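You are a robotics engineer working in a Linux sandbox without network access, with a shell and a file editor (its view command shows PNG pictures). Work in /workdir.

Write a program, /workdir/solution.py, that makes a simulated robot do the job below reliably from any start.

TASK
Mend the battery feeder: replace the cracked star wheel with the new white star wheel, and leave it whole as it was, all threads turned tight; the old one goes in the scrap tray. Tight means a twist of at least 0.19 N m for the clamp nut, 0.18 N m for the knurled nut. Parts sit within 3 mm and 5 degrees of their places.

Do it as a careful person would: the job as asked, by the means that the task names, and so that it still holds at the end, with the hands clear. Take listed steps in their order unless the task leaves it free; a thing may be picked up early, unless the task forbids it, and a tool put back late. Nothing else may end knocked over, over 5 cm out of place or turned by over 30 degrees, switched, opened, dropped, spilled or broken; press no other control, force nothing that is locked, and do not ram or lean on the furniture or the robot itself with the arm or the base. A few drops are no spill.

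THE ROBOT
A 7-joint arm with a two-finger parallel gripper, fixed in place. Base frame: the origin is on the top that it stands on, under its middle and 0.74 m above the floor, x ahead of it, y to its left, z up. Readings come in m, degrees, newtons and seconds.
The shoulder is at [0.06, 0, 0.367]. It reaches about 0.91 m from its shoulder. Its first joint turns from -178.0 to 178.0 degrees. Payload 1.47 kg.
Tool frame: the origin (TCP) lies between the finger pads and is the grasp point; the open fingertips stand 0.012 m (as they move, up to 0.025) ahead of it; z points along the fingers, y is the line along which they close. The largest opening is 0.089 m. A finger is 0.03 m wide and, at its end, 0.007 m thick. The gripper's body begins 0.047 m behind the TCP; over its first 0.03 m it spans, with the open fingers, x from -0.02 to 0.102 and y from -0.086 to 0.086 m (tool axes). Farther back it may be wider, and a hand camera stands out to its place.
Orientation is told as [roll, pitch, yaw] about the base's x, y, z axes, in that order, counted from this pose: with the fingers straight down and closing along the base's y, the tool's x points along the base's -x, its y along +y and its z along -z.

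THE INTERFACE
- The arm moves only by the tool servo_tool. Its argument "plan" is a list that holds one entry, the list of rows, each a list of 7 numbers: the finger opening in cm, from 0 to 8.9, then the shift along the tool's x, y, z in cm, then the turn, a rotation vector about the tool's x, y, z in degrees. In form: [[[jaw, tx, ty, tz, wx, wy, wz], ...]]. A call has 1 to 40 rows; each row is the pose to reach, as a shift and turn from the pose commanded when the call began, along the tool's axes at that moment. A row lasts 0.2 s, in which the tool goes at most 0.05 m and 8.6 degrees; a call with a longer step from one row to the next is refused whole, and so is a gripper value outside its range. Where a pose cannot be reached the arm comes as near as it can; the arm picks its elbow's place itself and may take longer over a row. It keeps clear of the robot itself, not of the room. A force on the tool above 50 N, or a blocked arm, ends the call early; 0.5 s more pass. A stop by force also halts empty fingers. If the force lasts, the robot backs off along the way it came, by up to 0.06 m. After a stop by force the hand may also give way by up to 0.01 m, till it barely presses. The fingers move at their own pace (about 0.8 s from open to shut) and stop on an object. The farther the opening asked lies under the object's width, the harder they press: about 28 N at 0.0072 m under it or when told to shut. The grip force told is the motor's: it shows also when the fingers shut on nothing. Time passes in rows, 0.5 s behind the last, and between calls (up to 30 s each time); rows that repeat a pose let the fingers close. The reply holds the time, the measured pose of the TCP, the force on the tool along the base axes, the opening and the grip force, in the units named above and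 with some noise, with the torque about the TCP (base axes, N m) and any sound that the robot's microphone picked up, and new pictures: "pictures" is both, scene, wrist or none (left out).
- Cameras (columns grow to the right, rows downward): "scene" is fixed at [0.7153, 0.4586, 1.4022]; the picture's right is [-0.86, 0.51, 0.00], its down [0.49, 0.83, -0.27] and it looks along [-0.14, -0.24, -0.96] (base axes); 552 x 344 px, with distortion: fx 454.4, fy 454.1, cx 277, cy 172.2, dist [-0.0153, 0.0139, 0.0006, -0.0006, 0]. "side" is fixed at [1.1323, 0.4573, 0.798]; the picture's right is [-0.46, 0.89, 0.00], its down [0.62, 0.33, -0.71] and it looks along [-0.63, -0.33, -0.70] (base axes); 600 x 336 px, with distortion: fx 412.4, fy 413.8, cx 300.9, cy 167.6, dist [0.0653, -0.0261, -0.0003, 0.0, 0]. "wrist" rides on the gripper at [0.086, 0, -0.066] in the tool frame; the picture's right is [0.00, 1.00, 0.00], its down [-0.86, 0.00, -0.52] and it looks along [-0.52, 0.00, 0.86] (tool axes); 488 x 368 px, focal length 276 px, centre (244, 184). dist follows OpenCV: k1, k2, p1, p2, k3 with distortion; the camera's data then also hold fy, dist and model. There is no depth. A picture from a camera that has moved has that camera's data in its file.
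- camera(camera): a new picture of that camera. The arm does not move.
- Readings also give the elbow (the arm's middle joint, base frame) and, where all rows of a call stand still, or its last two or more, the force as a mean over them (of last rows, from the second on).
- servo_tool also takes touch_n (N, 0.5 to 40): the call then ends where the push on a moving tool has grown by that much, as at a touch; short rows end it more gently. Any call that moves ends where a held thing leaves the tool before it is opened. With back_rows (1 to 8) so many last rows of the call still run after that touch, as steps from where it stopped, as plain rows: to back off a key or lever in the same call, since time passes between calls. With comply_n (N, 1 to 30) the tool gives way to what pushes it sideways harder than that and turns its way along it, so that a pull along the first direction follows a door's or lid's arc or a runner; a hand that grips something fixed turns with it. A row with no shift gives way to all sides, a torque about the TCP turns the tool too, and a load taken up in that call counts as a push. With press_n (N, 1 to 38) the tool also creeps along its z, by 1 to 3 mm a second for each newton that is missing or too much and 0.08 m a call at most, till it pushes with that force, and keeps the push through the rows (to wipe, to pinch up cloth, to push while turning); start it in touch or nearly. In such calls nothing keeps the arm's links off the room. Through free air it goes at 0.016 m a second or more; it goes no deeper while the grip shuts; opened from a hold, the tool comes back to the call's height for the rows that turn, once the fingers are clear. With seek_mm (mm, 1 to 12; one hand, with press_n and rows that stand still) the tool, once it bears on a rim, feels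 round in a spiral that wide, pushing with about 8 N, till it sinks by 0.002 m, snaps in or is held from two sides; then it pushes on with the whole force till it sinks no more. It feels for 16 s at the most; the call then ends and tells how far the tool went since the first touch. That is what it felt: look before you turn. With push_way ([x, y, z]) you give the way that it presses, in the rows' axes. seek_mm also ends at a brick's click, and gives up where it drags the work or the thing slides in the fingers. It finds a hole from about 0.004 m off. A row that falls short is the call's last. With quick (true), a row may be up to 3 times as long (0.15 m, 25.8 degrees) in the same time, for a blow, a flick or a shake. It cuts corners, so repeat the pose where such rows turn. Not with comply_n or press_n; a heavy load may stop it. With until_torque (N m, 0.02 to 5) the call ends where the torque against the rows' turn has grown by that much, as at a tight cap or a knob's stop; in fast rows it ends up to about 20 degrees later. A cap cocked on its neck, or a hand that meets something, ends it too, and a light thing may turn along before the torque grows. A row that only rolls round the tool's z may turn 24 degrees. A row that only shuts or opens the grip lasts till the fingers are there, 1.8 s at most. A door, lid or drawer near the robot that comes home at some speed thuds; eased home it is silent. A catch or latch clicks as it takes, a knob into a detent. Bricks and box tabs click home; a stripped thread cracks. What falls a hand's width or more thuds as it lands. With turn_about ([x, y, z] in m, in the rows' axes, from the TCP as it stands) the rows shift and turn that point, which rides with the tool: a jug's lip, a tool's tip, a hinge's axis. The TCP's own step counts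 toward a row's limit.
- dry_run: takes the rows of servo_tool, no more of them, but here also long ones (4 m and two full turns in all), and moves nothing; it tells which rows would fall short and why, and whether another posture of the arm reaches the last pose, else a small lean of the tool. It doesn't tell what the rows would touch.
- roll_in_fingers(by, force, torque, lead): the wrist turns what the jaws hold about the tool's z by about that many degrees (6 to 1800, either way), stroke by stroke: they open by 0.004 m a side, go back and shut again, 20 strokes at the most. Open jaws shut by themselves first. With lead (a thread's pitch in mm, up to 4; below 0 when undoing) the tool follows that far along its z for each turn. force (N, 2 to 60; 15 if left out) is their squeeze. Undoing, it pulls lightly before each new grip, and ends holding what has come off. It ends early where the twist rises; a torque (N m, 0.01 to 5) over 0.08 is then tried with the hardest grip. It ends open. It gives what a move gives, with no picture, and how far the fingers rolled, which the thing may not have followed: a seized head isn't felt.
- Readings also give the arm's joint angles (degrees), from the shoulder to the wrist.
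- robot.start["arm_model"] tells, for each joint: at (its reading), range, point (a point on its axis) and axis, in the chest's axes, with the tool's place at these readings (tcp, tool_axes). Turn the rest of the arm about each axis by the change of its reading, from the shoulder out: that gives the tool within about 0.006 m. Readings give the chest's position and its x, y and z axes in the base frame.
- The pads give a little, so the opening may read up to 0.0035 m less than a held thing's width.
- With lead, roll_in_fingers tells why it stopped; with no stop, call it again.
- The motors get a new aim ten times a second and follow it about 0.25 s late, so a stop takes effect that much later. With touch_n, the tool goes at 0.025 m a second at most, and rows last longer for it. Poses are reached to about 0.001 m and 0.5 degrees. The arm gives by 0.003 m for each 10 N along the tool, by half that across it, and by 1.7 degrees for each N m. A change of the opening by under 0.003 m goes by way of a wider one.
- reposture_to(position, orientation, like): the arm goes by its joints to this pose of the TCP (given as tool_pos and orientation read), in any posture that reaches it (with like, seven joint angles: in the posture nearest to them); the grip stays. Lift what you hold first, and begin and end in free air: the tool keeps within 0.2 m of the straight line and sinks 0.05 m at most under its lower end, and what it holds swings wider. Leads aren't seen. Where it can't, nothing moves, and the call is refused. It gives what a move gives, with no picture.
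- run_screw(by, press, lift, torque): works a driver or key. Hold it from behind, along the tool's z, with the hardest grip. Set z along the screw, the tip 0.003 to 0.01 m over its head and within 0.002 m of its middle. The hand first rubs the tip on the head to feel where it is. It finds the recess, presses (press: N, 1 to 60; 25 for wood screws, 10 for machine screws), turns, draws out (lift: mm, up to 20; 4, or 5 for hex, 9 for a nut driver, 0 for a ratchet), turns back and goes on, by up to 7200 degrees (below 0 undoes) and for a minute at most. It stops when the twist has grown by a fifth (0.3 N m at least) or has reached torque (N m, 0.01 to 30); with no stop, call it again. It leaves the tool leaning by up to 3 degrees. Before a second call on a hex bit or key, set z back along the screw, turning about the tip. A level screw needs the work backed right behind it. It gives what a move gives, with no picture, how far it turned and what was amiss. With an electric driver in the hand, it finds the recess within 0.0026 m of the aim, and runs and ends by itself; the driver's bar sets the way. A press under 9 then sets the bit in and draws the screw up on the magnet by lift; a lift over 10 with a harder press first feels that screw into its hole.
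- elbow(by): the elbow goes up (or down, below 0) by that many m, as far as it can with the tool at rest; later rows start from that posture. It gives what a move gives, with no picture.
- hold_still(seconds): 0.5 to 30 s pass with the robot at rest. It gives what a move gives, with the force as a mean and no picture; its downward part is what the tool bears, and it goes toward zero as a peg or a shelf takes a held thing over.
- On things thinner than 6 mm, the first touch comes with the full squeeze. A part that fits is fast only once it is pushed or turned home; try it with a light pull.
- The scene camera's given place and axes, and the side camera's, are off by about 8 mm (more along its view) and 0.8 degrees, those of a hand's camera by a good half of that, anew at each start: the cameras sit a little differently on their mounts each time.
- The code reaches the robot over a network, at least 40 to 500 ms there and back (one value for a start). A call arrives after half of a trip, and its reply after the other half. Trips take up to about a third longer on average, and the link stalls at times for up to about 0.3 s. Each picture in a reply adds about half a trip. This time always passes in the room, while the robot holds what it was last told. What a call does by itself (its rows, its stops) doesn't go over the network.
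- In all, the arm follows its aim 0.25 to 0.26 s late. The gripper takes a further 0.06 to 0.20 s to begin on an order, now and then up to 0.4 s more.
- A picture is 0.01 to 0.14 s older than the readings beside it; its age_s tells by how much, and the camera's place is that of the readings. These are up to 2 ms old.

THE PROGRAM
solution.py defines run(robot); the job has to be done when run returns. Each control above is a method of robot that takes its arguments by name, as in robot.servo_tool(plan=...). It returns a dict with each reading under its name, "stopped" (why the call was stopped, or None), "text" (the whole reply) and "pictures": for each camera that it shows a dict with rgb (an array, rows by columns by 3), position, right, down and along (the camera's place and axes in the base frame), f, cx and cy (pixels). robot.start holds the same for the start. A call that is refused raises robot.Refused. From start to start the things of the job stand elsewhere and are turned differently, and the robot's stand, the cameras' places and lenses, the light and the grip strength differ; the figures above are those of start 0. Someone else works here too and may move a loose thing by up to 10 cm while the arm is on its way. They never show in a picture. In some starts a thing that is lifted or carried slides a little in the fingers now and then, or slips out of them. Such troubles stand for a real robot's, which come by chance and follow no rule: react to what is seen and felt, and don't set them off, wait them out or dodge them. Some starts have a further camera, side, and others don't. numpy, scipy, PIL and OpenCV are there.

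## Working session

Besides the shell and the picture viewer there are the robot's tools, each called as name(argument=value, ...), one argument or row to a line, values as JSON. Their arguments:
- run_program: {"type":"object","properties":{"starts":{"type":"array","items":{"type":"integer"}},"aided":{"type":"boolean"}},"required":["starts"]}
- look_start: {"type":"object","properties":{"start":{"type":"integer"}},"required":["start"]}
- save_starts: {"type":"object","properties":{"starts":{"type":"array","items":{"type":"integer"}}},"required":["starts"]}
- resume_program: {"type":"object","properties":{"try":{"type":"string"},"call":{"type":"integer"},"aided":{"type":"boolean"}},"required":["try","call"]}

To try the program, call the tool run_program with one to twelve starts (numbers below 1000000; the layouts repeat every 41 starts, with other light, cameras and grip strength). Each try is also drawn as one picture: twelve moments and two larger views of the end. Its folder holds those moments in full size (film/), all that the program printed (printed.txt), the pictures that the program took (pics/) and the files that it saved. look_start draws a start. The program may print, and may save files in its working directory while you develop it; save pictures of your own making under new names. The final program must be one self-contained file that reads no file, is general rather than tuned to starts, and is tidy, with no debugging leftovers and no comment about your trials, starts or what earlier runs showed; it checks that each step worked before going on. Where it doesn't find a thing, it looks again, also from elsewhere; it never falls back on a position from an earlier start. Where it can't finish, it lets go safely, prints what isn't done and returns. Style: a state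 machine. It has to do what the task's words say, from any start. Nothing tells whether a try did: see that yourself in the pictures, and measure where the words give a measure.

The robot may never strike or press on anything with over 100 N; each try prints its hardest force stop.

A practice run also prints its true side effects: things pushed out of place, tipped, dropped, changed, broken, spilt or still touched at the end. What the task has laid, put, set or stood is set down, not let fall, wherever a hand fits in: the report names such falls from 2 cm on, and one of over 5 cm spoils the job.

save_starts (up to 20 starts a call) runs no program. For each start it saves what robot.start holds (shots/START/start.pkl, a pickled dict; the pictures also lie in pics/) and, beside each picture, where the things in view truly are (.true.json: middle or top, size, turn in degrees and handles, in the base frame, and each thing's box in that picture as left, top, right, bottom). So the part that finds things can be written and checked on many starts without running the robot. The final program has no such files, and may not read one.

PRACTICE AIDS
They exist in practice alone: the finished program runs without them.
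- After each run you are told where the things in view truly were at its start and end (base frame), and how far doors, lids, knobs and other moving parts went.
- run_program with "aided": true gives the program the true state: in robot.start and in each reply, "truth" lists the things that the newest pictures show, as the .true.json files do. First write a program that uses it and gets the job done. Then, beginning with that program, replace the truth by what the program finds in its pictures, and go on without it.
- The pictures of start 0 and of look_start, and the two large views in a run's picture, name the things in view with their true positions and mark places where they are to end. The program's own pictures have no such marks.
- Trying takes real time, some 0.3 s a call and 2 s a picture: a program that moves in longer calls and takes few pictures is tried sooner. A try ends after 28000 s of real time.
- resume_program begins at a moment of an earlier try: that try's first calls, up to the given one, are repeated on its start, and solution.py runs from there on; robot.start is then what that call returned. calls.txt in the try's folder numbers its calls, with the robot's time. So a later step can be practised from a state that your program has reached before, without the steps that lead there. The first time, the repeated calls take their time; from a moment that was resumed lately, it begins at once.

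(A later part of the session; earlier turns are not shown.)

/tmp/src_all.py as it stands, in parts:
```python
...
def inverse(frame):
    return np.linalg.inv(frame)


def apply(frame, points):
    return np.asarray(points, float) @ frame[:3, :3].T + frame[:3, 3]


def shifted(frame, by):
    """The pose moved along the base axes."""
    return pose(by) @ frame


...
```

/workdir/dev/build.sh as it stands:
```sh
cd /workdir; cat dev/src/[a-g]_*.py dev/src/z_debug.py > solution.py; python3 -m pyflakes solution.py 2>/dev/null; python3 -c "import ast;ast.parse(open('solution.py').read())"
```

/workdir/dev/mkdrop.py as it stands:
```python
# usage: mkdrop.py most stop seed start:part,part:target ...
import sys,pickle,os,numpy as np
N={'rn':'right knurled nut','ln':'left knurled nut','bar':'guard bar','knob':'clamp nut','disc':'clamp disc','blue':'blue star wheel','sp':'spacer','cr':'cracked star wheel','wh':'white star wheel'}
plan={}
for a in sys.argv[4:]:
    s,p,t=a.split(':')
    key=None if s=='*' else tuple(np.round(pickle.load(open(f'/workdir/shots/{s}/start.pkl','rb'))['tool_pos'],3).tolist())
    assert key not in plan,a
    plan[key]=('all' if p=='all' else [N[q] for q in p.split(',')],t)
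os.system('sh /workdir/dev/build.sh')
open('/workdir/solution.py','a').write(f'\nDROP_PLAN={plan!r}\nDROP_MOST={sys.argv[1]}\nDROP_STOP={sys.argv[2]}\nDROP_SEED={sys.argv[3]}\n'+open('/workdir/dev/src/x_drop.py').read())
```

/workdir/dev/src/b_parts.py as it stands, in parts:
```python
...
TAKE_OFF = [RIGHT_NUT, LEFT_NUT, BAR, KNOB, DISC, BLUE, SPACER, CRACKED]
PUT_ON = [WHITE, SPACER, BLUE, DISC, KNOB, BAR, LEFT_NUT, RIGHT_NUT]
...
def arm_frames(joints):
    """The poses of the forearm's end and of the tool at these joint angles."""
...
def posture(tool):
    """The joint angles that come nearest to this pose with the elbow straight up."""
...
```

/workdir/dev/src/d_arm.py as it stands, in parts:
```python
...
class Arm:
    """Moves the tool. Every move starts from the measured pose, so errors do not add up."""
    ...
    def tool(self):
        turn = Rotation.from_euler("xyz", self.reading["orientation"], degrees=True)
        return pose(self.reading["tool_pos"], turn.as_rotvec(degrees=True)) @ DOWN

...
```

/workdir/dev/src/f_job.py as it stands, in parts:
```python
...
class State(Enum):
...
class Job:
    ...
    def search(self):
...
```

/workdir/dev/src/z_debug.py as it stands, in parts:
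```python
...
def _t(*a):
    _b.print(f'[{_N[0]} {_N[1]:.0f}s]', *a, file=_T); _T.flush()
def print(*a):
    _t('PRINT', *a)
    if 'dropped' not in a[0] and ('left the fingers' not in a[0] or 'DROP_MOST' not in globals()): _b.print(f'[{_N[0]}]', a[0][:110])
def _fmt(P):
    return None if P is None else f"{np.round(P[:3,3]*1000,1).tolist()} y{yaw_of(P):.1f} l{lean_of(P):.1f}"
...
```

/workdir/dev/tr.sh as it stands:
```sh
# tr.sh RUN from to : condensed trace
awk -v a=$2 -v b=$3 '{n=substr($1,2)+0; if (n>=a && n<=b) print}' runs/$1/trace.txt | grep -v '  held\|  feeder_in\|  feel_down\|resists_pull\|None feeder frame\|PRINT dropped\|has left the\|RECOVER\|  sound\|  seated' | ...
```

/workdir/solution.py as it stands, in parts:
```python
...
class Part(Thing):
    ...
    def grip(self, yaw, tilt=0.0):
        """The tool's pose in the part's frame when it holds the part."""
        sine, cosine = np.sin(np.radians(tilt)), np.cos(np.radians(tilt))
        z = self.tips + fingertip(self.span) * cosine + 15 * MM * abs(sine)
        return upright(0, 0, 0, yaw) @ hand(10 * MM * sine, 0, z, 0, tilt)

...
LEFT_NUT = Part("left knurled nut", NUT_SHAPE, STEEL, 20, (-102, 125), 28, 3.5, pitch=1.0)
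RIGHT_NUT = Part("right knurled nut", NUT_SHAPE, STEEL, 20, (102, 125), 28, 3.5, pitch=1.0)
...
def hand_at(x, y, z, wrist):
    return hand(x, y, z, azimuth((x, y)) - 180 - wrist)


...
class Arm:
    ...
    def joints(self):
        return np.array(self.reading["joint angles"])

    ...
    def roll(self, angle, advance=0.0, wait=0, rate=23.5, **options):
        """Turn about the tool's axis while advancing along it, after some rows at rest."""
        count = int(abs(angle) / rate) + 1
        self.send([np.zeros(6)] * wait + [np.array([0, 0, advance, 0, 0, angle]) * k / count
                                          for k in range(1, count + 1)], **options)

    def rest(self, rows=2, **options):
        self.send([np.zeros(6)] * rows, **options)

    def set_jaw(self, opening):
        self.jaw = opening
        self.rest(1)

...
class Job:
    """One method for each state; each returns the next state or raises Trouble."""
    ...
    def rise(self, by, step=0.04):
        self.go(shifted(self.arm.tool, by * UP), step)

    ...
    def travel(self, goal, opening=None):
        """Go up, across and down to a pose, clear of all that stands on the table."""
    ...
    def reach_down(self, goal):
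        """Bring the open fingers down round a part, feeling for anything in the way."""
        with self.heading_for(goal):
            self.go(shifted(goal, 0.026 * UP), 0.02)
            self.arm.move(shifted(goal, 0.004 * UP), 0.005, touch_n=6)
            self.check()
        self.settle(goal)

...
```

run_program(
  starts=[63,64,66,68,69,70,71,72,74,75,78,80],
)

```text
start 63: the program ran to its end; ended at 1156 s after 506 calls; force stops 0; side effects: none; picture: runs/024_start63/film.png
truly, at the start (base frame, m): star wheel middle [0.297, 0.324, 0.011], turned -113.0 degrees; star wheel middle [0.55, 0.28, 0.069], turned 180.0 degrees; clamp disc middle [0.55, 0.28, 0.085], turned 180.0 degrees; guard bar middle [0.55, 0.28, 0.12], turned 180.0 degrees; knurled nut middle [0.652, 0.28, 0.134], turned -180.0 degrees; knurled nut middle [0.448, 0.28, 0.134], turned 180.0 degrees; cracked star wheel middle [0.55, 0.28, 0.031], turned 180.0 degrees; scrap tray top [0.84, 0.2, 0.004], turned -180.0 degrees; leaflet middle [0.565, -0.079, 0.133], turned 179.0 degrees
truly, at the end (base frame, m): star wheel middle [0.55, 0.28, 0.031], turned -180.0 degrees; star wheel middle [0.55, 0.28, 0.069], turned -180.0 degrees; clamp disc middle [0.55, 0.281, 0.085], turned -180.0 degrees; guard bar middle [0.551, 0.28, 0.12], turned 180.0 degrees; knurled nut middle [0.652, 0.28, 0.134], turned 115.0 degrees; knurled nut middle [0.448, 0.28, 0.134], turned 74.0 degrees; cracked star wheel middle [0.842, 0.202, 0.015], turned 150.0 degrees; scrap tray top [0.84, 0.2, 0.004], turned -180.0 degrees; scrap tray middle [0.84, 0.2, 0.018], turned -180.0 degrees; leaflet middle [0.565, -0.079, 0.133], turned 179.0 degrees
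[240] Trouble: the fingers did not get the white star wheel.
[506] The feeder is mended and the cracked star wheel is in the scrap tray.

start 64: the program ran to its end; ended at 1010 s after 516 calls; force stops 0; side effects: none; picture: runs/024_start64/film.png
truly, at the start (base frame, m): star wheel middle [0.026, 0.36, 0.011], turned -90.0 degrees; star wheel middle [0.226, 0.481, 0.069], turned -135.0 degrees; clamp disc middle [0.226, 0.481, 0.085], turned -135.0 degrees; guard bar middle [0.226, 0.481, 0.12], turned -135.0 degrees; knurled nut middle [0.298, 0.553, 0.134], turned -135.0 degrees; knurled nut middle [0.154, 0.409, 0.134], turned -135.0 degrees; cracked star wheel middle [0.226, 0.481, 0.031], turned -135.0 degrees; scrap tray top [0.488, 0.629, 0.004], turned -135.0 degrees; leaflet middle [0.37, 0.271, 0.133], turned -139.0 degrees
truly, at the end (base frame, m): star wheel middle [0.226, 0.481, 0.031], turned -135.0 degrees; star wheel middle [0.226, 0.481, 0.069], turned -135.0 degrees; clamp disc middle [0.227, 0.481, 0.085], turned -141.0 degrees; guard bar middle [0.226, 0.482, 0.12], turned -135.0 degrees; knurled nut middle [0.298, 0.553, 0.134], turned 142.0 degrees; knurled nut middle [0.154, 0.409, 0.134], turned 103.0 degrees; cracked star wheel middle [0.489, 0.629, 0.015], turned -150.0 degrees; scrap tray top [0.488, 0.629, 0.004], turned -135.0 degrees; scrap tray middle [0.488, 0.629, 0.018], turned -135.0 degrees; leaflet middle [0.37, 0.271, 0.133], turned -139.0 degrees
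[300] Trouble: the fingers did not get the clamp disc.
[516] The feeder is mended and the cracked star wheel is in the scrap tray.

start 66: the program ran to its end; ended at 971 s after 485 calls; force stops 0; side effects: none; picture: runs/024_start66/film.png
truly, at the start (base frame, m): star wheel middle [0.246, 0.284, 0.011], turned 90.0 degrees; star wheel middle [0.45, 0.18, 0.069], turned 180.0 degrees; clamp disc middle [0.45, 0.18, 0.085], turned 180.0 degrees; guard bar middle [0.45, 0.18, 0.12], turned 180.0 degrees; knurled nut middle [0.552, 0.18, 0.134], turned 180.0 degrees; knurled nut middle [0.348, 0.18, 0.134], turned 180.0 degrees; cracked star wheel middle [0.45, 0.18, 0.031], turned 180.0 degrees; scrap tray top [0.74, 0.1, 0.004], turned 180.0 degrees
truly, at the end (base frame, m): star wheel middle [0.45, 0.18, 0.031], turned 90.0 degrees; star wheel middle [0.45, 0.18, 0.069], turned -180.0 degrees; clamp disc middle [0.45, 0.179, 0.085], turned 163.0 degrees; guard bar middle [0.451, 0.18, 0.12], turned -180.0 degrees; knurled nut middle [0.552, 0.18, 0.134], turned 104.0 degrees; knurled nut middle [0.348, 0.18, 0.134], turned 108.0 degrees; cracked star wheel middle [0.741, 0.102, 0.015], turned 150.0 degrees; scrap tray top [0.74, 0.1, 0.004], turned 180.0 degrees; scrap tray middle [0.74, 0.1, 0.018], turned 180.0 degrees; leaflet middle [0.498, -0.139, 0.133], turned 178.0 degrees
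[485] The feeder is mended and the cracked star wheel is in the scrap tray.

start 68: the program ran to its end; ended at 1005 s after 491 calls; force stops 0; side effects: none; picture: runs/024_start68/film.png
truly, at the start (base frame, m): star wheel middle [0.162, 0.299, 0.011], turned -109.0 degrees; star wheel middle [0.297, 0.481, 0.069], turned -135.0 degrees; clamp disc middle [0.297, 0.481, 0.085], turned -135.0 degrees; guard bar middle [0.297, 0.481, 0.12], turned -135.0 degrees; knurled nut middle [0.369, 0.553, 0.134], turned -135.0 degrees; knurled nut middle [0.225, 0.409, 0.134], turned -135.0 degrees; cracked star wheel middle [0.297, 0.481, 0.031], turned -135.0 degrees; scrap tray top [0.559, 0.629, 0.004], turned -135.0 degrees
truly, at the end (base frame, m): star wheel middle [0.297, 0.481, 0.031], turned -135.0 degrees; star wheel middle [0.297, 0.481, 0.069], turned -135.0 degrees; clamp disc middle [0.298, 0.481, 0.085], turned -136.0 degrees; guard bar middle [0.298, 0.481, 0.12], turned -135.0 degrees; knurled nut middle [0.369, 0.553, 0.134], turned 140.0 degrees; knurled nut middle [0.225, 0.409, 0.134], turned 137.0 degrees; cracked star wheel middle [0.561, 0.63, 0.015], turned -30.0 degrees; scrap tray top [0.559, 0.629, 0.004], turned -135.0 degrees; scrap tray middle [0.559, 0.629, 0.018], turned -135.0 degrees; leaflet middle [0.563, 0.266, 0.133], turned -147.0 degrees
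[491] The feeder is mended and the cracked star wheel is in the scrap tray.

start 69: the program ran to its end; ended at 1012 s after 493 calls; force stops 0; side effects: none; picture: runs/024_start69/film.png
truly, at the start (base frame, m): star wheel middle [0.018, 0.321, 0.011], turned -13.0 degrees; star wheel middle [0.226, 0.481, 0.069], turned -135.0 degrees; clamp disc middle [0.226, 0.481, 0.085], turned -135.0 degrees; guard bar middle [0.226, 0.481, 0.12], turned -135.0 degrees; knurled nut middle [0.298, 0.553, 0.134], turned -135.0 degrees; knurled nut middle [0.154, 0.409, 0.134], turned -135.0 degrees; cracked star wheel middle [0.226, 0.481, 0.031], turned -135.0 degrees; scrap tray top [0.488, 0.63, 0.004], turned -135.0 degrees; leaflet middle [0.487, 0.234, 0.133], turned -134.0 degrees
truly, at the end (base frame, m): star wheel middle [0.226, 0.481, 0.031], turned -45.0 degrees; star wheel middle [0.227, 0.481, 0.069], turned -135.0 degrees; clamp disc middle [0.226, 0.482, 0.085], turned -136.0 degrees; guard bar middle [0.226, 0.482, 0.12], turned -135.0 degrees; knurled nut middle [0.298, 0.553, 0.134], turned 139.0 degrees; knurled nut middle [0.154, 0.409, 0.134], turned 147.0 degrees; cracked star wheel middle [0.489, 0.631, 0.015], turned -153.0 degrees; scrap tray top [0.488, 0.63, 0.004], turned -135.0 degrees; scrap tray middle [0.488, 0.63, 0.018], turned -135.0 degrees; leaflet middle [0.487, 0.234, 0.133], turned -134.0 degrees
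[493] The feeder is mended and the cracked star wheel is in the scrap tray.

start 70: the program ran to its end; ended at 1004 s after 529 calls; force stops 0; side effects: none; picture: runs/024_start70/film.png
truly, at the start (base frame, m): star wheel middle [0.05, 0.355, 0.011], turned -114.0 degrees; star wheel middle [0.191, 0.587, 0.069], turned -135.0 degrees; clamp disc middle [0.191, 0.587, 0.085], turned -135.0 degrees; guard bar middle [0.191, 0.587, 0.12], turned -135.0 degrees; knurled nut middle [0.263, 0.659, 0.134], turned -135.0 degrees; knurled nut middle [0.119, 0.515, 0.134], turned -135.0 degrees; cracked star wheel middle [0.191, 0.587, 0.031], turned -135.0 degrees; scrap tray top [0.453, 0.735, 0.004], turned -135.0 degrees
truly, at the end (base frame, m): star wheel middle [0.191, 0.587, 0.031], turned -135.0 degrees; star wheel middle [0.191, 0.587, 0.069], turned -135.0 degrees; clamp disc middle [0.192, 0.587, 0.085], turned -152.0 degrees; guard bar middle [0.191, 0.588, 0.12], turned -135.0 degrees; clamp nut middle [0.191, 0.587, 0.102], turned -92.0 degrees; knurled nut middle [0.263, 0.659, 0.134], turned 177.0 degrees; knurled nut middle [0.119, 0.515, 0.134], turned 127.0 degrees; cracked star wheel middle [0.449, 0.728, 0.015], turned -165.0 degrees; scrap tray top [0.453, 0.735, 0.004], turned -135.0 degrees; leaflet middle [0.409, 0.298, 0.133], turned -145.0 degrees; scrap tray middle [0.453, 0.735, 0.018], turned -135.0 degrees
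[237] Trouble: the white star wheel has left the fingers.
[301] Trouble: the blue star wheel has left the fingers.
[529] The feeder is mended and the cracked star wheel is in the scrap tray.

start 71: the program ran to its end; ended at 1060 s after 501 calls; force stops 0; side effects: none; picture: runs/024_start71/film.png
truly, at the start (base frame, m): star wheel middle [0.309, 0.021, 0.011], turned -27.0 degrees; star wheel middle [0.516, -0.12, 0.069], turned 135.0 degrees; clamp disc middle [0.516, -0.12, 0.085], turned 135.0 degrees; guard bar middle [0.516, -0.12, 0.12], turned 135.0 degrees; knurled nut middle [0.588, -0.192, 0.134], turned 135.0 degrees; knurled nut middle [0.444, -0.048, 0.134], turned 135.0 degrees; cracked star wheel middle [0.516, -0.12, 0.031], turned 135.0 degrees; scrap tray top [0.665, -0.382, 0.004], turned 135.0 degrees
truly, at the end (base frame, m): star wheel middle [0.517, -0.12, 0.031], turned -45.0 degrees; star wheel middle [0.516, -0.12, 0.069], turned 135.0 degrees; clamp disc middle [0.516, -0.121, 0.085], turned 134.0 degrees; guard bar middle [0.517, -0.12, 0.12], turned 135.0 degrees; knurled nut middle [0.588, -0.192, 0.134], turned 55.0 degrees; knurled nut middle [0.444, -0.048, 0.134], turned 24.0 degrees; cracked star wheel middle [0.664, -0.384, 0.015], turned 120.0 degrees; scrap tray top [0.665, -0.382, 0.004], turned 135.0 degrees; scrap tray middle [0.665, -0.382, 0.018], turned 135.0 degrees; leaflet middle [0.27, -0.373, 0.133], turned 132.0 degrees
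[501] The feeder is mended and the cracked star wheel is in the scrap tray.

start 72: the program ran to its end; ended at 952 s after 488 calls; force stops 0; side effects: none; picture: runs/024_start72/film.png
truly, at the start (base frame, m): star wheel middle [0.082, 0.356, 0.011], turned -124.0 degrees; star wheel middle [0.261, 0.516, 0.069], turned -135.0 degrees; clamp disc middle [0.261, 0.516, 0.085], turned -135.0 degrees; guard bar middle [0.261, 0.516, 0.12], turned -135.0 degrees; knurled nut middle [0.334, 0.588, 0.134], turned -135.0 degrees; knurled nut middle [0.189, 0.444, 0.134], turned -135.0 degrees; cracked star wheel middle [0.261, 0.516, 0.031], turned -135.0 degrees; scrap tray top [0.523, 0.665, 0.004], turned -135.0 degrees; leaflet middle [0.475, 0.235, 0.133], turned -130.0 degrees
truly, at the end (base frame, m): star wheel middle [0.261, 0.516, 0.031], turned -135.0 degrees; star wheel middle [0.262, 0.516, 0.069], turned -135.0 degrees; clamp disc middle [0.262, 0.516, 0.085], turned -136.0 degrees; guard bar middle [0.262, 0.517, 0.12], turned -135.0 degrees; knurled nut middle [0.334, 0.588, 0.134], turned 142.0 degrees; knurled nut middle [0.189, 0.444, 0.134], turned 132.0 degrees; cracked star wheel middle [0.525, 0.666, 0.015], turned -15.0 degrees; scrap tray top [0.523, 0.665, 0.004], turned -135.0 degrees; scrap tray middle [0.523, 0.665, 0.018], turned -135.0 degrees; leaflet middle [0.475, 0.235, 0.133], turned -130.0 degrees
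[488] The feeder is mended and the cracked star wheel is in the scrap tray.

start 74: the program ran to its end; ended at 1072 s after 494 calls; force stops 0; side effects: none; picture: runs/024_start74/film.png
truly, at the start (base frame, m): star wheel middle [0.249, 0.27, 0.011], turned -52.0 degrees; star wheel middle [0.261, 0.516, 0.069], turned -135.0 degrees; clamp disc middle [0.261, 0.516, 0.085], turned -135.0 degrees; guard bar middle [0.261, 0.516, 0.12], turned -135.0 degrees; knurled nut middle [0.334, 0.588, 0.134], turned -135.0 degrees; knurled nut middle [0.189, 0.444, 0.134], turned -135.0 degrees; cracked star wheel middle [0.261, 0.516, 0.031], turned -135.0 degrees; scrap tray top [0.523, 0.665, 0.004], turned -135.0 degrees; leaflet middle [0.48, 0.202, 0.133], turned -137.0 degrees
truly, at the end (base frame, m): star wheel middle [0.262, 0.516, 0.031], turned -45.0 degrees; star wheel middle [0.261, 0.517, 0.069], turned -135.0 degrees; clamp disc middle [0.261, 0.517, 0.085], turned -135.0 degrees; guard bar middle [0.261, 0.517, 0.12], turned -135.0 degrees; knurled nut middle [0.334, 0.588, 0.134], turned 159.0 degrees; knurled nut middle [0.189, 0.444, 0.134], turned 126.0 degrees; cracked star wheel middle [0.527, 0.665, 0.015], turned -15.0 degrees; scrap tray top [0.523, 0.665, 0.004], turned -135.0 degrees; scrap tray middle [0.523, 0.665, 0.018], turned -135.0 degrees; leaflet middle [0.48, 0.202, 0.133], turned -137.0 degrees
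[494] The feeder is mended and the cracked star wheel is in the scrap tray.

start 75: the program ran to its end; ended at 1004 s after 499 calls; force stops 0; side effects: none; picture: runs/024_start75/film.png
truly, at the start (base frame, m): star wheel middle [0.124, 0.335, 0.011], turned 39.0 degrees; star wheel middle [0.261, 0.516, 0.069], turned -135.0 degrees; clamp disc middle [0.261, 0.516, 0.085], turned -135.0 degrees; guard bar middle [0.261, 0.516, 0.12], turned -135.0 degrees; knurled nut middle [0.334, 0.588, 0.134], turned -135.0 degrees; knurled nut middle [0.189, 0.444, 0.134], turned -135.0 degrees; cracked star wheel middle [0.261, 0.516, 0.031], turned -135.0 degrees; scrap tray top [0.523, 0.665, 0.004], turned -135.0 degrees
truly, at the end (base frame, m): star wheel middle [0.261, 0.517, 0.031], turned 45.0 degrees; star wheel middle [0.261, 0.517, 0.069], turned -135.0 degrees; clamp disc middle [0.262, 0.517, 0.085], turned -136.0 degrees; guard bar middle [0.261, 0.517, 0.12], turned -135.0 degrees; clamp nut middle [0.261, 0.516, 0.102], turned 180.0 degrees; knurled nut middle [0.334, 0.588, 0.134], turned 150.0 degrees; knurled nut middle [0.189, 0.444, 0.134], turned 119.0 degrees; cracked star wheel middle [0.525, 0.667, 0.015], turned -15.0 degrees; scrap tray top [0.523, 0.665, 0.004], turned -135.0 degrees; scrap tray middle [0.523, 0.665, 0.018], turned -135.0 degrees; leaflet middle [0.431, 0.216, 0.133], turned -146.0 degrees
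[499] The feeder is mended and the cracked star wheel is in the scrap tray.

start 78: the program ran to its end; ended at 985 s after 488 calls; force stops 0; side effects: none; picture: runs/024_start78/film.png
truly, at the start (base frame, m): star wheel middle [0.147, 0.283, 0.011], turned -161.0 degrees; star wheel middle [0.45, 0.28, 0.069], turned 180.0 degrees; clamp disc middle [0.45, 0.28, 0.085], turned 180.0 degrees; guard bar middle [0.45, 0.28, 0.12], turned 180.0 degrees; knurled nut middle [0.552, 0.28, 0.134], turned 180.0 degrees; knurled nut middle [0.348, 0.28, 0.134], turned 180.0 degrees; cracked star wheel middle [0.45, 0.28, 0.031], turned 180.0 degrees; scrap tray top [0.74, 0.2, 0.004], turned 180.0 degrees
truly, at the end (base frame, m): star wheel middle [0.45, 0.28, 0.031], turned 180.0 degrees; star wheel middle [0.45, 0.28, 0.069], turned 180.0 degrees; clamp disc middle [0.451, 0.28, 0.085], turned -180.0 degrees; guard bar middle [0.451, 0.28, 0.12], turned -180.0 degrees; knurled nut middle [0.552, 0.28, 0.134], turned 106.0 degrees; knurled nut middle [0.348, 0.28, 0.134], turned 90.0 degrees; cracked star wheel middle [0.741, 0.2, 0.015], turned 165.0 degrees; scrap tray top [0.74, 0.2, 0.004], turned 180.0 degrees; scrap tray middle [0.74, 0.2, 0.018], turned 180.0 degrees; leaflet middle [0.545, -0.081, 0.133], turned -173.0 degrees
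[488] The feeder is mended and the cracked star wheel is in the scrap tray.

start 80: the program ran to its end; ended at 1009 s after 497 calls; force stops 0; side effects: none; picture: runs/024_start80/film.png
truly, at the start (base frame, m): star wheel middle [0.639, -0.562, 0.011], turned -11.0 degrees; star wheel middle [0.332, -0.446, 0.069], turned -45.0 degrees; clamp disc middle [0.332, -0.446, 0.085], turned -45.0 degrees; guard bar middle [0.332, -0.446, 0.12], turned -45.0 degrees; knurled nut middle [0.26, -0.373, 0.134], turned -45.0 degrees; knurled nut middle [0.404, -0.518, 0.134], turned -45.0 degrees; cracked star wheel middle [0.332, -0.446, 0.031], turned -45.0 degrees; scrap tray top [0.184, -0.184, 0.004], turned -45.0 degrees
truly, at the end (base frame, m): star wheel middle [0.332, -0.446, 0.031], turned -135.0 degrees; star wheel middle [0.332, -0.446, 0.069], turned -45.0 degrees; clamp disc middle [0.333, -0.445, 0.085], turned -47.0 degrees; guard bar middle [0.333, -0.446, 0.12], turned -45.0 degrees; knurled nut middle [0.26, -0.373, 0.134], turned -134.0 degrees; knurled nut middle [0.404, -0.518, 0.134], turned -180.0 degrees; cracked star wheel middle [0.189, -0.193, 0.015], turned -15.0 degrees; scrap tray top [0.184, -0.184, 0.004], turned -45.0 degrees; scrap tray middle [0.184, -0.184, 0.018], turned -45.0 degrees; leaflet middle [0.556, -0.15, 0.133], turned -37.0 degrees
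[497] The feeder is mended and the cracked star wheel is in the scrap tray.
```

```bash
cd /workdir; cat > dev/twists.py <<'EOF'
import sys,re,glob
for f in sorted(glob.glob(f'/workdir/runs/{sys.argv[1]}_start*/trace.txt')):
    out=[]
    for l in open(f):
        m=re.search(r'twists (\[.*\]) grip',l)
        if m:
            t=eval(m[1]); k=max(range(len(t)),key=t.__getitem__); out.append(' '.join(f'{x:.2f}'[1:] if x>=0 else '-' for x in t[max(0,k-2):k+1]))
    print(f.split('/')[-2][4:],' | '.join(out))
EOF
python3 dev/twists.py 024; sh dev/tr.sh 024_start70 225 330
```

```text
start63 .31 .28 .34 | .22 .26 .37 | - .31 .35
start64 .22 .29 .30 | .25 .30 .36 | .25 .31 .37
start66 .05 .32 .33 | .17 .19 .38 | .26 .27 .39
start68 .28 .29 .33 | .18 .25 .31 | .17 .24 .34
start69 - .28 .35 | .18 .37 .39 | .23 .30 .35
start70 .21 .34 .36 | .27 .29 .39 | .26 .27 .36
start71 .01 .04 .31 | .20 .33 .38 | .18 .16 .31
start72 .03 .30 .35 | .17 .28 .37 | .18 .12 .29
start74 - .22 .29 | .24 .30 .36 | .19 .27 .46
start75 .01 .30 .35 | .14 .16 .29 | .26 .28 .33
start78 .20 .32 .36 | .16 .29 .32 | .20 .26 .31
start80 .01 .29 .32 | .16 .18 .29 | .24 .22 .39
[226]   spot cracked  [449, 727, 4] y14.7 l0.0 sup 0.93
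[226] PICK_UP white  seat
[230]   spot white  [49, 355, 0] y65.5 l0.0 sup 0.85
[237]   stop: stopped in row 7: the held thing left the tool; the commande [0.0494, 0.3551, 0.0588] [0, -1, -0] 0.0
[239] SEARCH white  seat
[245]   locate white  [50, 355, 0] y17.0 l0.2 feeder frame [263, 64, 0] y152.0 l0.2 sup 0.89
[245] PICK_UP white  seat
[247]   spot white  [50, 355, 0] y62.0 l0.0 sup 0.86
[249]   spot white  [50, 355, 0] y62.0 l0.0 sup 0.86
[256] FIT white  seat
[268] PICK_UP spacer seat
[272]   spot spacer [376, 590, 0] y-0.0 l0.0 sup 0.88
[279] FIT spacer seat
[289] PICK_UP blue  seat
[293]   spot blue  [331, 481, 0] y29.8 l0.0 sup 0.91
[300] FIT blue  seat
[301]   stop: stopped in row 4: the held thing left the tool; the commande [0.3312, 0.4813, 0.1522] [-0, -0, -0] -0.01
[303] SEARCH blue  seat
[311]   locate blue  [333, 482, 0] y22.7 l0.1 feeder frame [-26, 174, 0] y157.8 l0.1 sup 0.91
[311] PICK_UP blue  seat
[313]   spot blue  [333, 482, 0] y22.7 l0.0 sup 0.91
[320] FIT blue  seat
```

View /workdir/runs/024_start70/film.png

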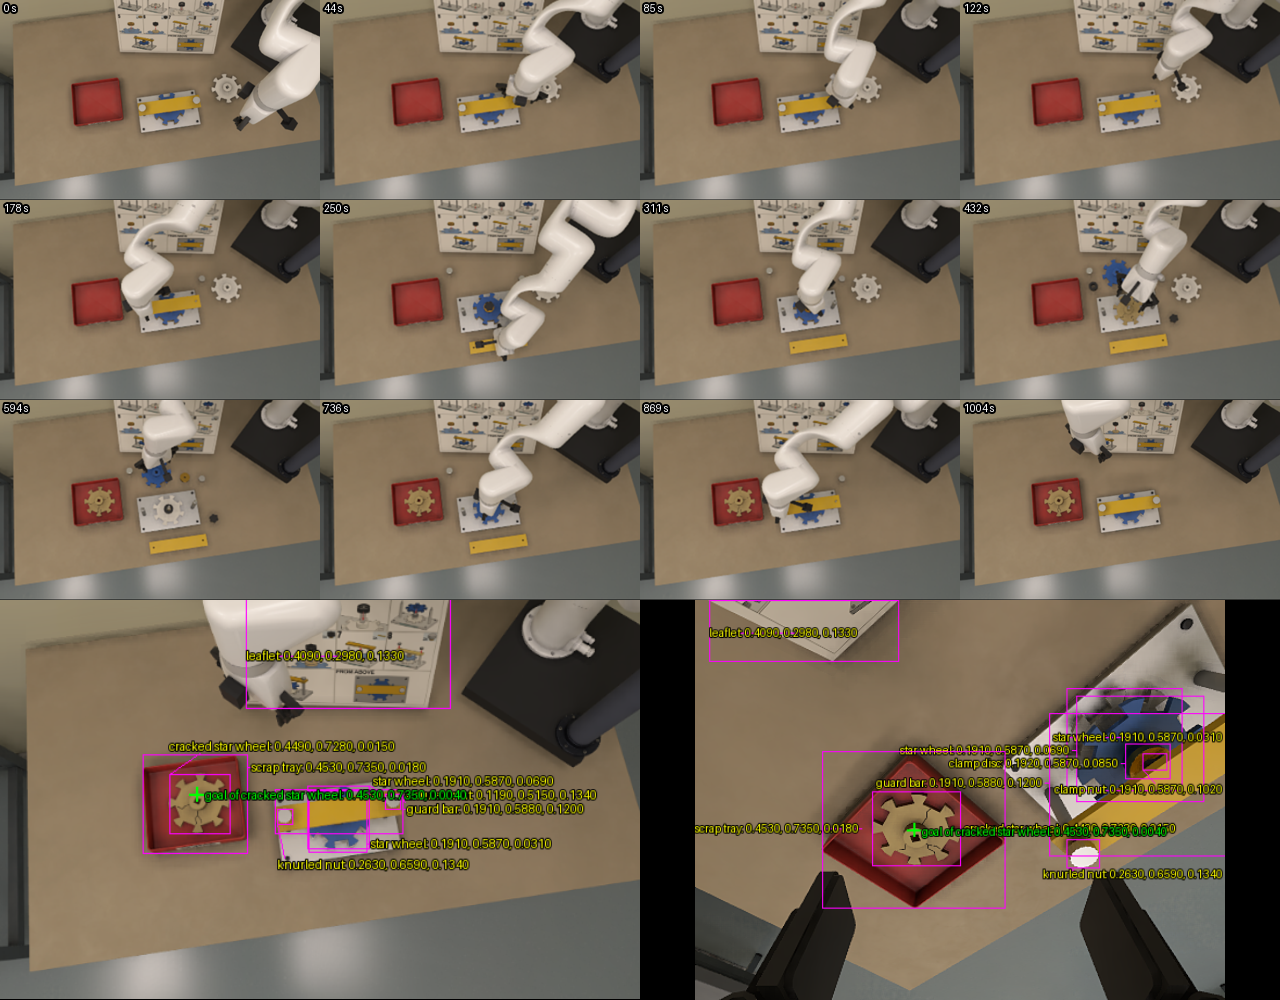

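```bash
cd /workdir && tail -3 runs/024_start74/calls.txt | cut -c1-200; grep -n twists runs/024_start74/trace.txt | cut -c1-250; cp solution.py /tmp/keep.py; cat dev/src/[a-g]_*.py > solution.py; cat >> solution.py <<'EOF'

def run(robot):
    job = Job(robot); arm = job.arm
    for nut, xy in ((LEFT_NUT, (0.3335, 0.5883)), (RIGHT_NUT, (0.1893, 0.4441))):
        z = (nut.seat @ nut.grip(0))[2, 3]
        job.travel(hand_at(*xy, z + 0.06, -30), nut.opening)
        job.reach_down(hand_at(*xy, z, -30))
        arm.rest(6); idle = arm.twist
        arm.set_jaw(0); log = []
        for k in range(12):
            arm.roll(2); t = []
            for _ in range(5): arm.rest(2); t.append(arm.twist)
            log.append((round(arm.joints[6], 1), round(float(np.mean(t)), 3)))
            if np.mean(t) > 0.2: break
        print(nut.name, idle, log)
        arm.set_jaw(nut.opening); job.rise(0.08)
    job.travel(hand_at(0.3, 0.4, 0.3, 0))
EOF
```

```text
492 1067.6 s servo_tool
493 1069.9 s servo_tool
494 1071.7 s servo_tool
107:[368 792s]   twists [0.01, -0.05, 0.22, 0.29, 0.28, -0.02, -0.02, -0.01] grip 0.1
127:[438 945s]   twists [0.01, -0.01, 0.18, 0.24, 0.3, 0.36, 0.02, 0.0, -0.03] grip 0.1
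140:[490 1062s]   twists [-0.04, 0.01, 0.2, 0.08, 0.22, 0.1, 0.32, 0.19, 0.27, 0.46, 0.01, 0.03, 0.02] grip 0.1
```

resume_program(
  try="024_start74",
  call=494,
)

```text
start 74: the program ran to its end; ended at 1291 s after 171 calls; force stops 0; side effects: none; picture: runs/025_start74/film.png
truly, at the start (base frame, m): star wheel middle [0.249, 0.27, 0.011], turned -52.0 degrees; star wheel middle [0.261, 0.516, 0.069], turned -135.0 degrees; clamp disc middle [0.261, 0.516, 0.085], turned -135.0 degrees; guard bar middle [0.261, 0.516, 0.12], turned -135.0 degrees; knurled nut middle [0.334, 0.588, 0.134], turned -135.0 degrees; knurled nut middle [0.189, 0.444, 0.134], turned -135.0 degrees; cracked star wheel middle [0.261, 0.516, 0.031], turned -135.0 degrees; scrap tray top [0.523, 0.665, 0.004], turned -135.0 degrees; leaflet middle [0.48, 0.202, 0.133], turned -137.0 degrees
truly, at the end (base frame, m): star wheel middle [0.262, 0.516, 0.031], turned -45.0 degrees; star wheel middle [0.261, 0.516, 0.069], turned -135.0 degrees; clamp disc middle [0.261, 0.516, 0.085], turned -135.0 degrees; guard bar middle [0.261, 0.517, 0.12], turned -135.0 degrees; knurled nut middle [0.334, 0.588, 0.134], turned 151.0 degrees; knurled nut middle [0.189, 0.444, 0.134], turned 126.0 degrees; cracked star wheel middle [0.527, 0.665, 0.015], turned -15.0 degrees; scrap tray top [0.523, 0.665, 0.004], turned -135.0 degrees; leaflet middle [0.48, 0.202, 0.133], turned -137.0 degrees
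left knurled nut -0.01 [(np.float64(-26.9), 0.02), (np.float64(-25.2), 0.0), (np.float64(-23.3), -0.042), (np.float64(-21.4), -0.06), (np.float64(-19.9), 0.034), (np.float64(-18.2), 0.068), (np.float64(-16.2), 0.124), (np.float64(-14.4), 0.112), (np.float64(-12.6), 0.152), (np.float64(-10.5), 0.162), (np.float64(-8.9), 0.152), (np.float64(-7.3), 0.158)]
right knurled nut 0.02 [(np.float64(-27.7), 0.104), (np.float64(-25.8), 0.11), (np.float64(-23.9), 0.052), (np.float64(-21.9), 0.108), (np.float64(-19.9), -0.018), (np.float64(-17.7), 0.032), (np.float64(-16.0), -0.03), (np.float64(-13.8), -0.002), (np.float64(-11.9), -0.07), (np.float64(-10.2), 0.044), (np.float64(-8.1), 0.12), (np.float64(-6.2), 0.1)]
```

```bash
cd /workdir && cat dev/src/[a-g]_*.py > solution.py; cat >> solution.py <<'EOF'

def run(robot):
    job = Job(robot); arm = job.arm
    nut, xy = LEFT_NUT, (0.3335, 0.5883)
    z = (nut.seat @ nut.grip(0))[2, 3]
    job.travel(hand_at(*xy, z + 0.06, 30), nut.opening)
    job.reach_down(hand_at(*xy, z, 30))
    def yaw():
        return [t['yaw'] for t in arm.reading['truth'] if t['name'] == 'knurled nut' and np.linalg.norm(np.array(t['centre'][:2]) - xy) < 0.01]
    def step(a):
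        arm.roll(a, pictures='wrist')
        return f"{arm.joints[6]:.0f}:{arm.twist:.2f}:{yaw()[0]:.0f}" if yaw() else f"{arm.joints[6]:.0f}:{arm.twist:.2f}:?"
    arm.set_jaw(0)
    print('grip', arm.reading['finger_force'], arm.width, step(0.01))
    print('undo', ' '.join(step(-3) for _ in range(24)))
    out = []
    for _ in range(40):
        out.append(step(3))
        if arm.twist > 0.34: break
    print('redo', ' '.join(out))
    print('wait', ' '.join(step(0.01) for _ in range(8)))
    arm.set_jaw(nut.opening); job.rise(0.08)
EOF
python3 -c "import solution"
```

```text
(no output)
```

resume_program(
  try="024_start74",
  call=494,
  aided=true,
)

```text
start 74: the program ran to its end; ended at 1162 s after 72 calls; force stops 0; side effects: none; picture: runs/026_start74/film.png
truly, at the start (base frame, m): star wheel middle [0.249, 0.27, 0.011], turned -52.0 degrees; star wheel middle [0.261, 0.516, 0.069], turned -135.0 degrees; clamp disc middle [0.261, 0.516, 0.085], turned -135.0 degrees; guard bar middle [0.261, 0.516, 0.12], turned -135.0 degrees; knurled nut middle [0.334, 0.588, 0.134], turned -135.0 degrees; knurled nut middle [0.189, 0.444, 0.134], turned -135.0 degrees; cracked star wheel middle [0.261, 0.516, 0.031], turned -135.0 degrees; scrap tray top [0.523, 0.665, 0.004], turned -135.0 degrees; leaflet middle [0.48, 0.202, 0.133], turned -137.0 degrees
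truly, at the end (base frame, m): star wheel middle [0.262, 0.516, 0.031], turned -45.0 degrees; star wheel middle [0.261, 0.516, 0.069], turned -135.0 degrees; clamp disc middle [0.261, 0.516, 0.085], turned -135.0 degrees; guard bar middle [0.261, 0.517, 0.12], turned -135.0 degrees; knurled nut middle [0.334, 0.588, 0.134], turned 155.0 degrees; knurled nut middle [0.189, 0.444, 0.134], turned 127.0 degrees; cracked star wheel middle [0.527, 0.665, 0.015], turned -15.0 degrees; scrap tray top [0.523, 0.665, 0.004], turned -135.0 degrees; scrap tray middle [0.523, 0.665, 0.018], turned -135.0 degrees; leaflet middle [0.48, 0.202, 0.133], turned -137.0 degrees
grip 28.1 0.0277 30:-0.06:159
undo 27:-0.19:162 24:-0.14:165 22:-0.14:168 19:-0.15:171 16:-0.14:174 14:-0.11:177 11:-0.08:-180 8:-0.08:-177 5:-0.06:-174 2:-0.09:-171 -0:-0.01:-168 -3:-0.05:-165 -6:-0.03:-162 -8:-0.01:-159 -11:0.03:-156 -14:-0.05:-153 -17:-0.02:-150 -19:-0.02:-147 -22:-0.01:-143 -25:-0.02:-141 -28:-0.03:-138 -30:-0.03:-135 -33:0.03:-131 -36:-0.05:-128
redo -33:-0.02:-131 -30:0.06:-134 -28:0.06:-137 -25:-0.04:-140 -22:0.03:-143 -19:0.01:-146 -16:0.00:-149 -14:0.02:-152 -11:0.01:-155 -8:0.00:-158 -5:-0.01:-161 -3:0.02:-164 -0:0.02:-167 3:0.08:-170 5:0.08:-173 8:0.08:-176 11:0.10:-179 13:0.10:178 16:0.12:175 19:0.06:173 22:0.19:170 24:0.13:167 27:0.25:165 30:0.20:165 32:0.16:165 35:0.21:164 38:0.23:162 40:0.30:159 43:0.29:157 46:0.39:155
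wait 46:0.18:155 46:0.19:155 46:0.15:155 46:0.08:155 46:0.10:155 46:0.09:155 46:0.14:155 46:0.07:155
```

run_program(
  starts=[74],
  aided=true,
)

```text
start 74: the program ran to its end; ended at 100 s after 80 calls; force stops 0; side effects: none; picture: runs/027_start74/film.png
truly, at the start (base frame, m): star wheel middle [0.249, 0.27, 0.011], turned -52.0 degrees; star wheel middle [0.261, 0.516, 0.069], turned -135.0 degrees; clamp disc middle [0.261, 0.516, 0.085], turned -135.0 degrees; guard bar middle [0.261, 0.516, 0.12], turned -135.0 degrees; knurled nut middle [0.334, 0.588, 0.134], turned -135.0 degrees; knurled nut middle [0.189, 0.444, 0.134], turned -135.0 degrees; cracked star wheel middle [0.261, 0.516, 0.031], turned -135.0 degrees; scrap tray top [0.523, 0.665, 0.004], turned -135.0 degrees; leaflet middle [0.48, 0.202, 0.133], turned -137.0 degrees
truly, at the end (base frame, m): star wheel middle [0.249, 0.27, 0.011], turned -52.0 degrees; star wheel middle [0.261, 0.516, 0.069], turned -135.0 degrees; clamp disc middle [0.261, 0.516, 0.085], turned -135.0 degrees; guard bar middle [0.261, 0.516, 0.12], turned -135.0 degrees; knurled nut middle [0.334, 0.588, 0.134], turned -166.0 degrees; knurled nut middle [0.189, 0.444, 0.134], turned -135.0 degrees; cracked star wheel middle [0.261, 0.516, 0.031], turned -135.0 degrees; scrap tray top [0.523, 0.665, 0.004], turned -135.0 degrees; scrap tray middle [0.523, 0.665, 0.018], turned -135.0 degrees; leaflet middle [0.48, 0.202, 0.133], turned -137.0 degrees
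grip 28.1 0.0273 30:-0.02:-135
undo 28:-0.04:-132 25:0.00:-129 22:-0.02:-126 19:0.02:-123 16:-0.04:-120 14:-0.01:-117 11:-0.03:-114 8:0.02:-110 6:0.00:-108 3:-0.05:-105 0:-0.02:-101 -3:-0.06:-98 -5:0.00:-95 -8:-0.03:-92 -10:-0.02:-89 -13:-0.01:-86 -16:-0.01:-83 -19:-0.02:-80 -21:-0.01:-77 -24:-0.03:-74 -27:-0.05:-71 -29:-0.03:-68 -32:-0.02:-65 -35:-0.01:-62
redo -32:0.02:-65 -30:-0.03:-68 -27:0.00:-70 -24:0.04:-73 -21:0.02:-77 -19:0.03:-79 -16:0.03:-82 -13:0.04:-85 -11:0.06:-88 -8:0.04:-91 -5:0.00:-94 -2:0.06:-97 0:0.04:-100 3:0.05:-103 6:0.03:-106 8:0.02:-109 10:0.02:-112 13:0.04:-115 16:0.00:-117 19:0.02:-121 21:0.03:-124 24:-0.02:-126 27:0.08:-129 29:0.07:-132 32:0.08:-135 35:0.03:-138 38:0.09:-141 40:0.08:-143 43:0.15:-146 46:0.09:-149 49:0.21:-152 51:0.21:-155 54:0.30:-157 57:0.25:-159 59:0.31:-161 62:0.34:-163 64:0.42:-166
wait 65:0.20:-166 65:0.13:-166 65:0.15:-166 65:0.08:-166 65:0.14:-166 65:0.10:-166 65:0.12:-166 65:0.18:-166
```

```bash
cd /workdir && cp dev/src/x_drop.py dev/src/x_drop_old.txt && cat > dev/src/x_drop.py <<'EOF'


# ---- practice: let a part fall soon after it is lifted
_D = dict(rng=None, wait=None, job=None, todo=None, busy=False)
def _arm_drop(job):
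    if _D['rng'] is None:
        p = job.robot.start['tool_pos']; _D['rng'] = rng = np.random.default_rng(int(abs(p[0] * 1e4 + p[1] * 1e6)) + DROP_SEED)
        names, targets = DROP_PLAN.get(tuple(np.round(p, 3).tolist()), DROP_PLAN.get(None))
        every = [(q.name, False) for q in TAKE_OFF if 'table' in targets] + [(q.name, True) for q in PUT_ON if 'seat' in targets]
        every = [e for e in every if names == 'all' or e[0] in names]
        _D['todo'] = {every[k] for k in rng.permutation(len(every))[:DROP_MOST]}
    key = job.part.name, job.target == 'seat'
    if key in _D['todo']:
        _D['todo'].remove(key); _D['job'] = job; _D['wait'] = _D['rng'].uniform(0.3, 7)
def _fall(arm, way):
    job = _D['job']; _D['wait'] = None
    rows = [[0, *(100 * way), 0, 0, 0]] + [[100 * (job.part.span + 0.004), *(100 * way * i), 0, 0, 0] for i in (2, 3)]
    arm.reading = arm.robot.servo_tool(plan=[np.array(rows + [rows[-1]] * 6, float).tolist()]); arm.rest(10)
    _t('DROPPED', job.part.name, 'at', _fmt(inverse(job.bench.feeder) @ arm.tool))
_move, _swing = Arm.move, Arm.swing
def _due(arm, goal, speed):
    if _D['wait'] is None or _D['job'].in_hand is None: _D['wait'] = None; return None
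    way = goal[:3, 3] - arm.tool[:3, 3]; n = np.linalg.norm(way); takes = n / speed + 1.2
    if _D['wait'] > takes: _D['wait'] -= takes; return None
    return _D['wait'] / takes, inverse(arm.tool)[:3, :3] @ way / max(n, 1e-6) * min(speed * 0.2, 0.012, n / 6)
def _mv(self, goal, step=0.04, **o):
    due = _due(self, goal, 0.02 if o else step / 0.25)
    if due is None or goal[2, 3] < self.tool[2, 3] - 0.01: return _move(self, goal, step, **o)
    _move(self, shifted(self.tool, 0.8 * due[0] * (goal[:3, 3] - self.tool[:3, 3])), step, **o); _fall(self, due[1])
def _sw(self, goal, like=None, halvings=2):
    due = _due(self, goal, 0.1)
    if due is None: return _swing(self, goal, like, halvings)
    _D['wait'] = None; mid = self.joints + 0.85 * due[0] * (posture(goal) - self.joints)
    _swing(self, arm_frames(mid)[1], mid); _fall(self, due[1])
Arm.move, Arm.swing = _mv, _sw
_lift, _put = Job.lift_clear, Job.put_down
def _lc(self): _arm_drop(self); return _lift(self)
def _pd(self): _arm_drop(self); return _put(self)
Job.lift_clear, Job.put_down = _lc, _pd
_search = Job.search
def _se(self):
    r = _search(self)
    if self.part in self.bench.places:
        _t('  TRUTH', [(t['centre'], t.get('tilt')) for t in self.arm.reading.get('truth', []) if 'centre' in t and np.linalg.norm(apply(self.bench.places[self.part], self.part.middle) - t['centre']) < 0.025])
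    return r
Job.search = _se
_choose = Job.choose
def _ch(self):
    if DROP_STOP == 1 and self.scrapped and not self.lost: return State.DONE
    return _choose(self)
Job.choose = _ch
EOF
python3 dev/mkdrop.py 8 0 0 '*:all:seat' '10:all:table' '11:all:table' '12:all:table' '13:all:table' && python3 -c "import solution"
```

```text
(no output)
```

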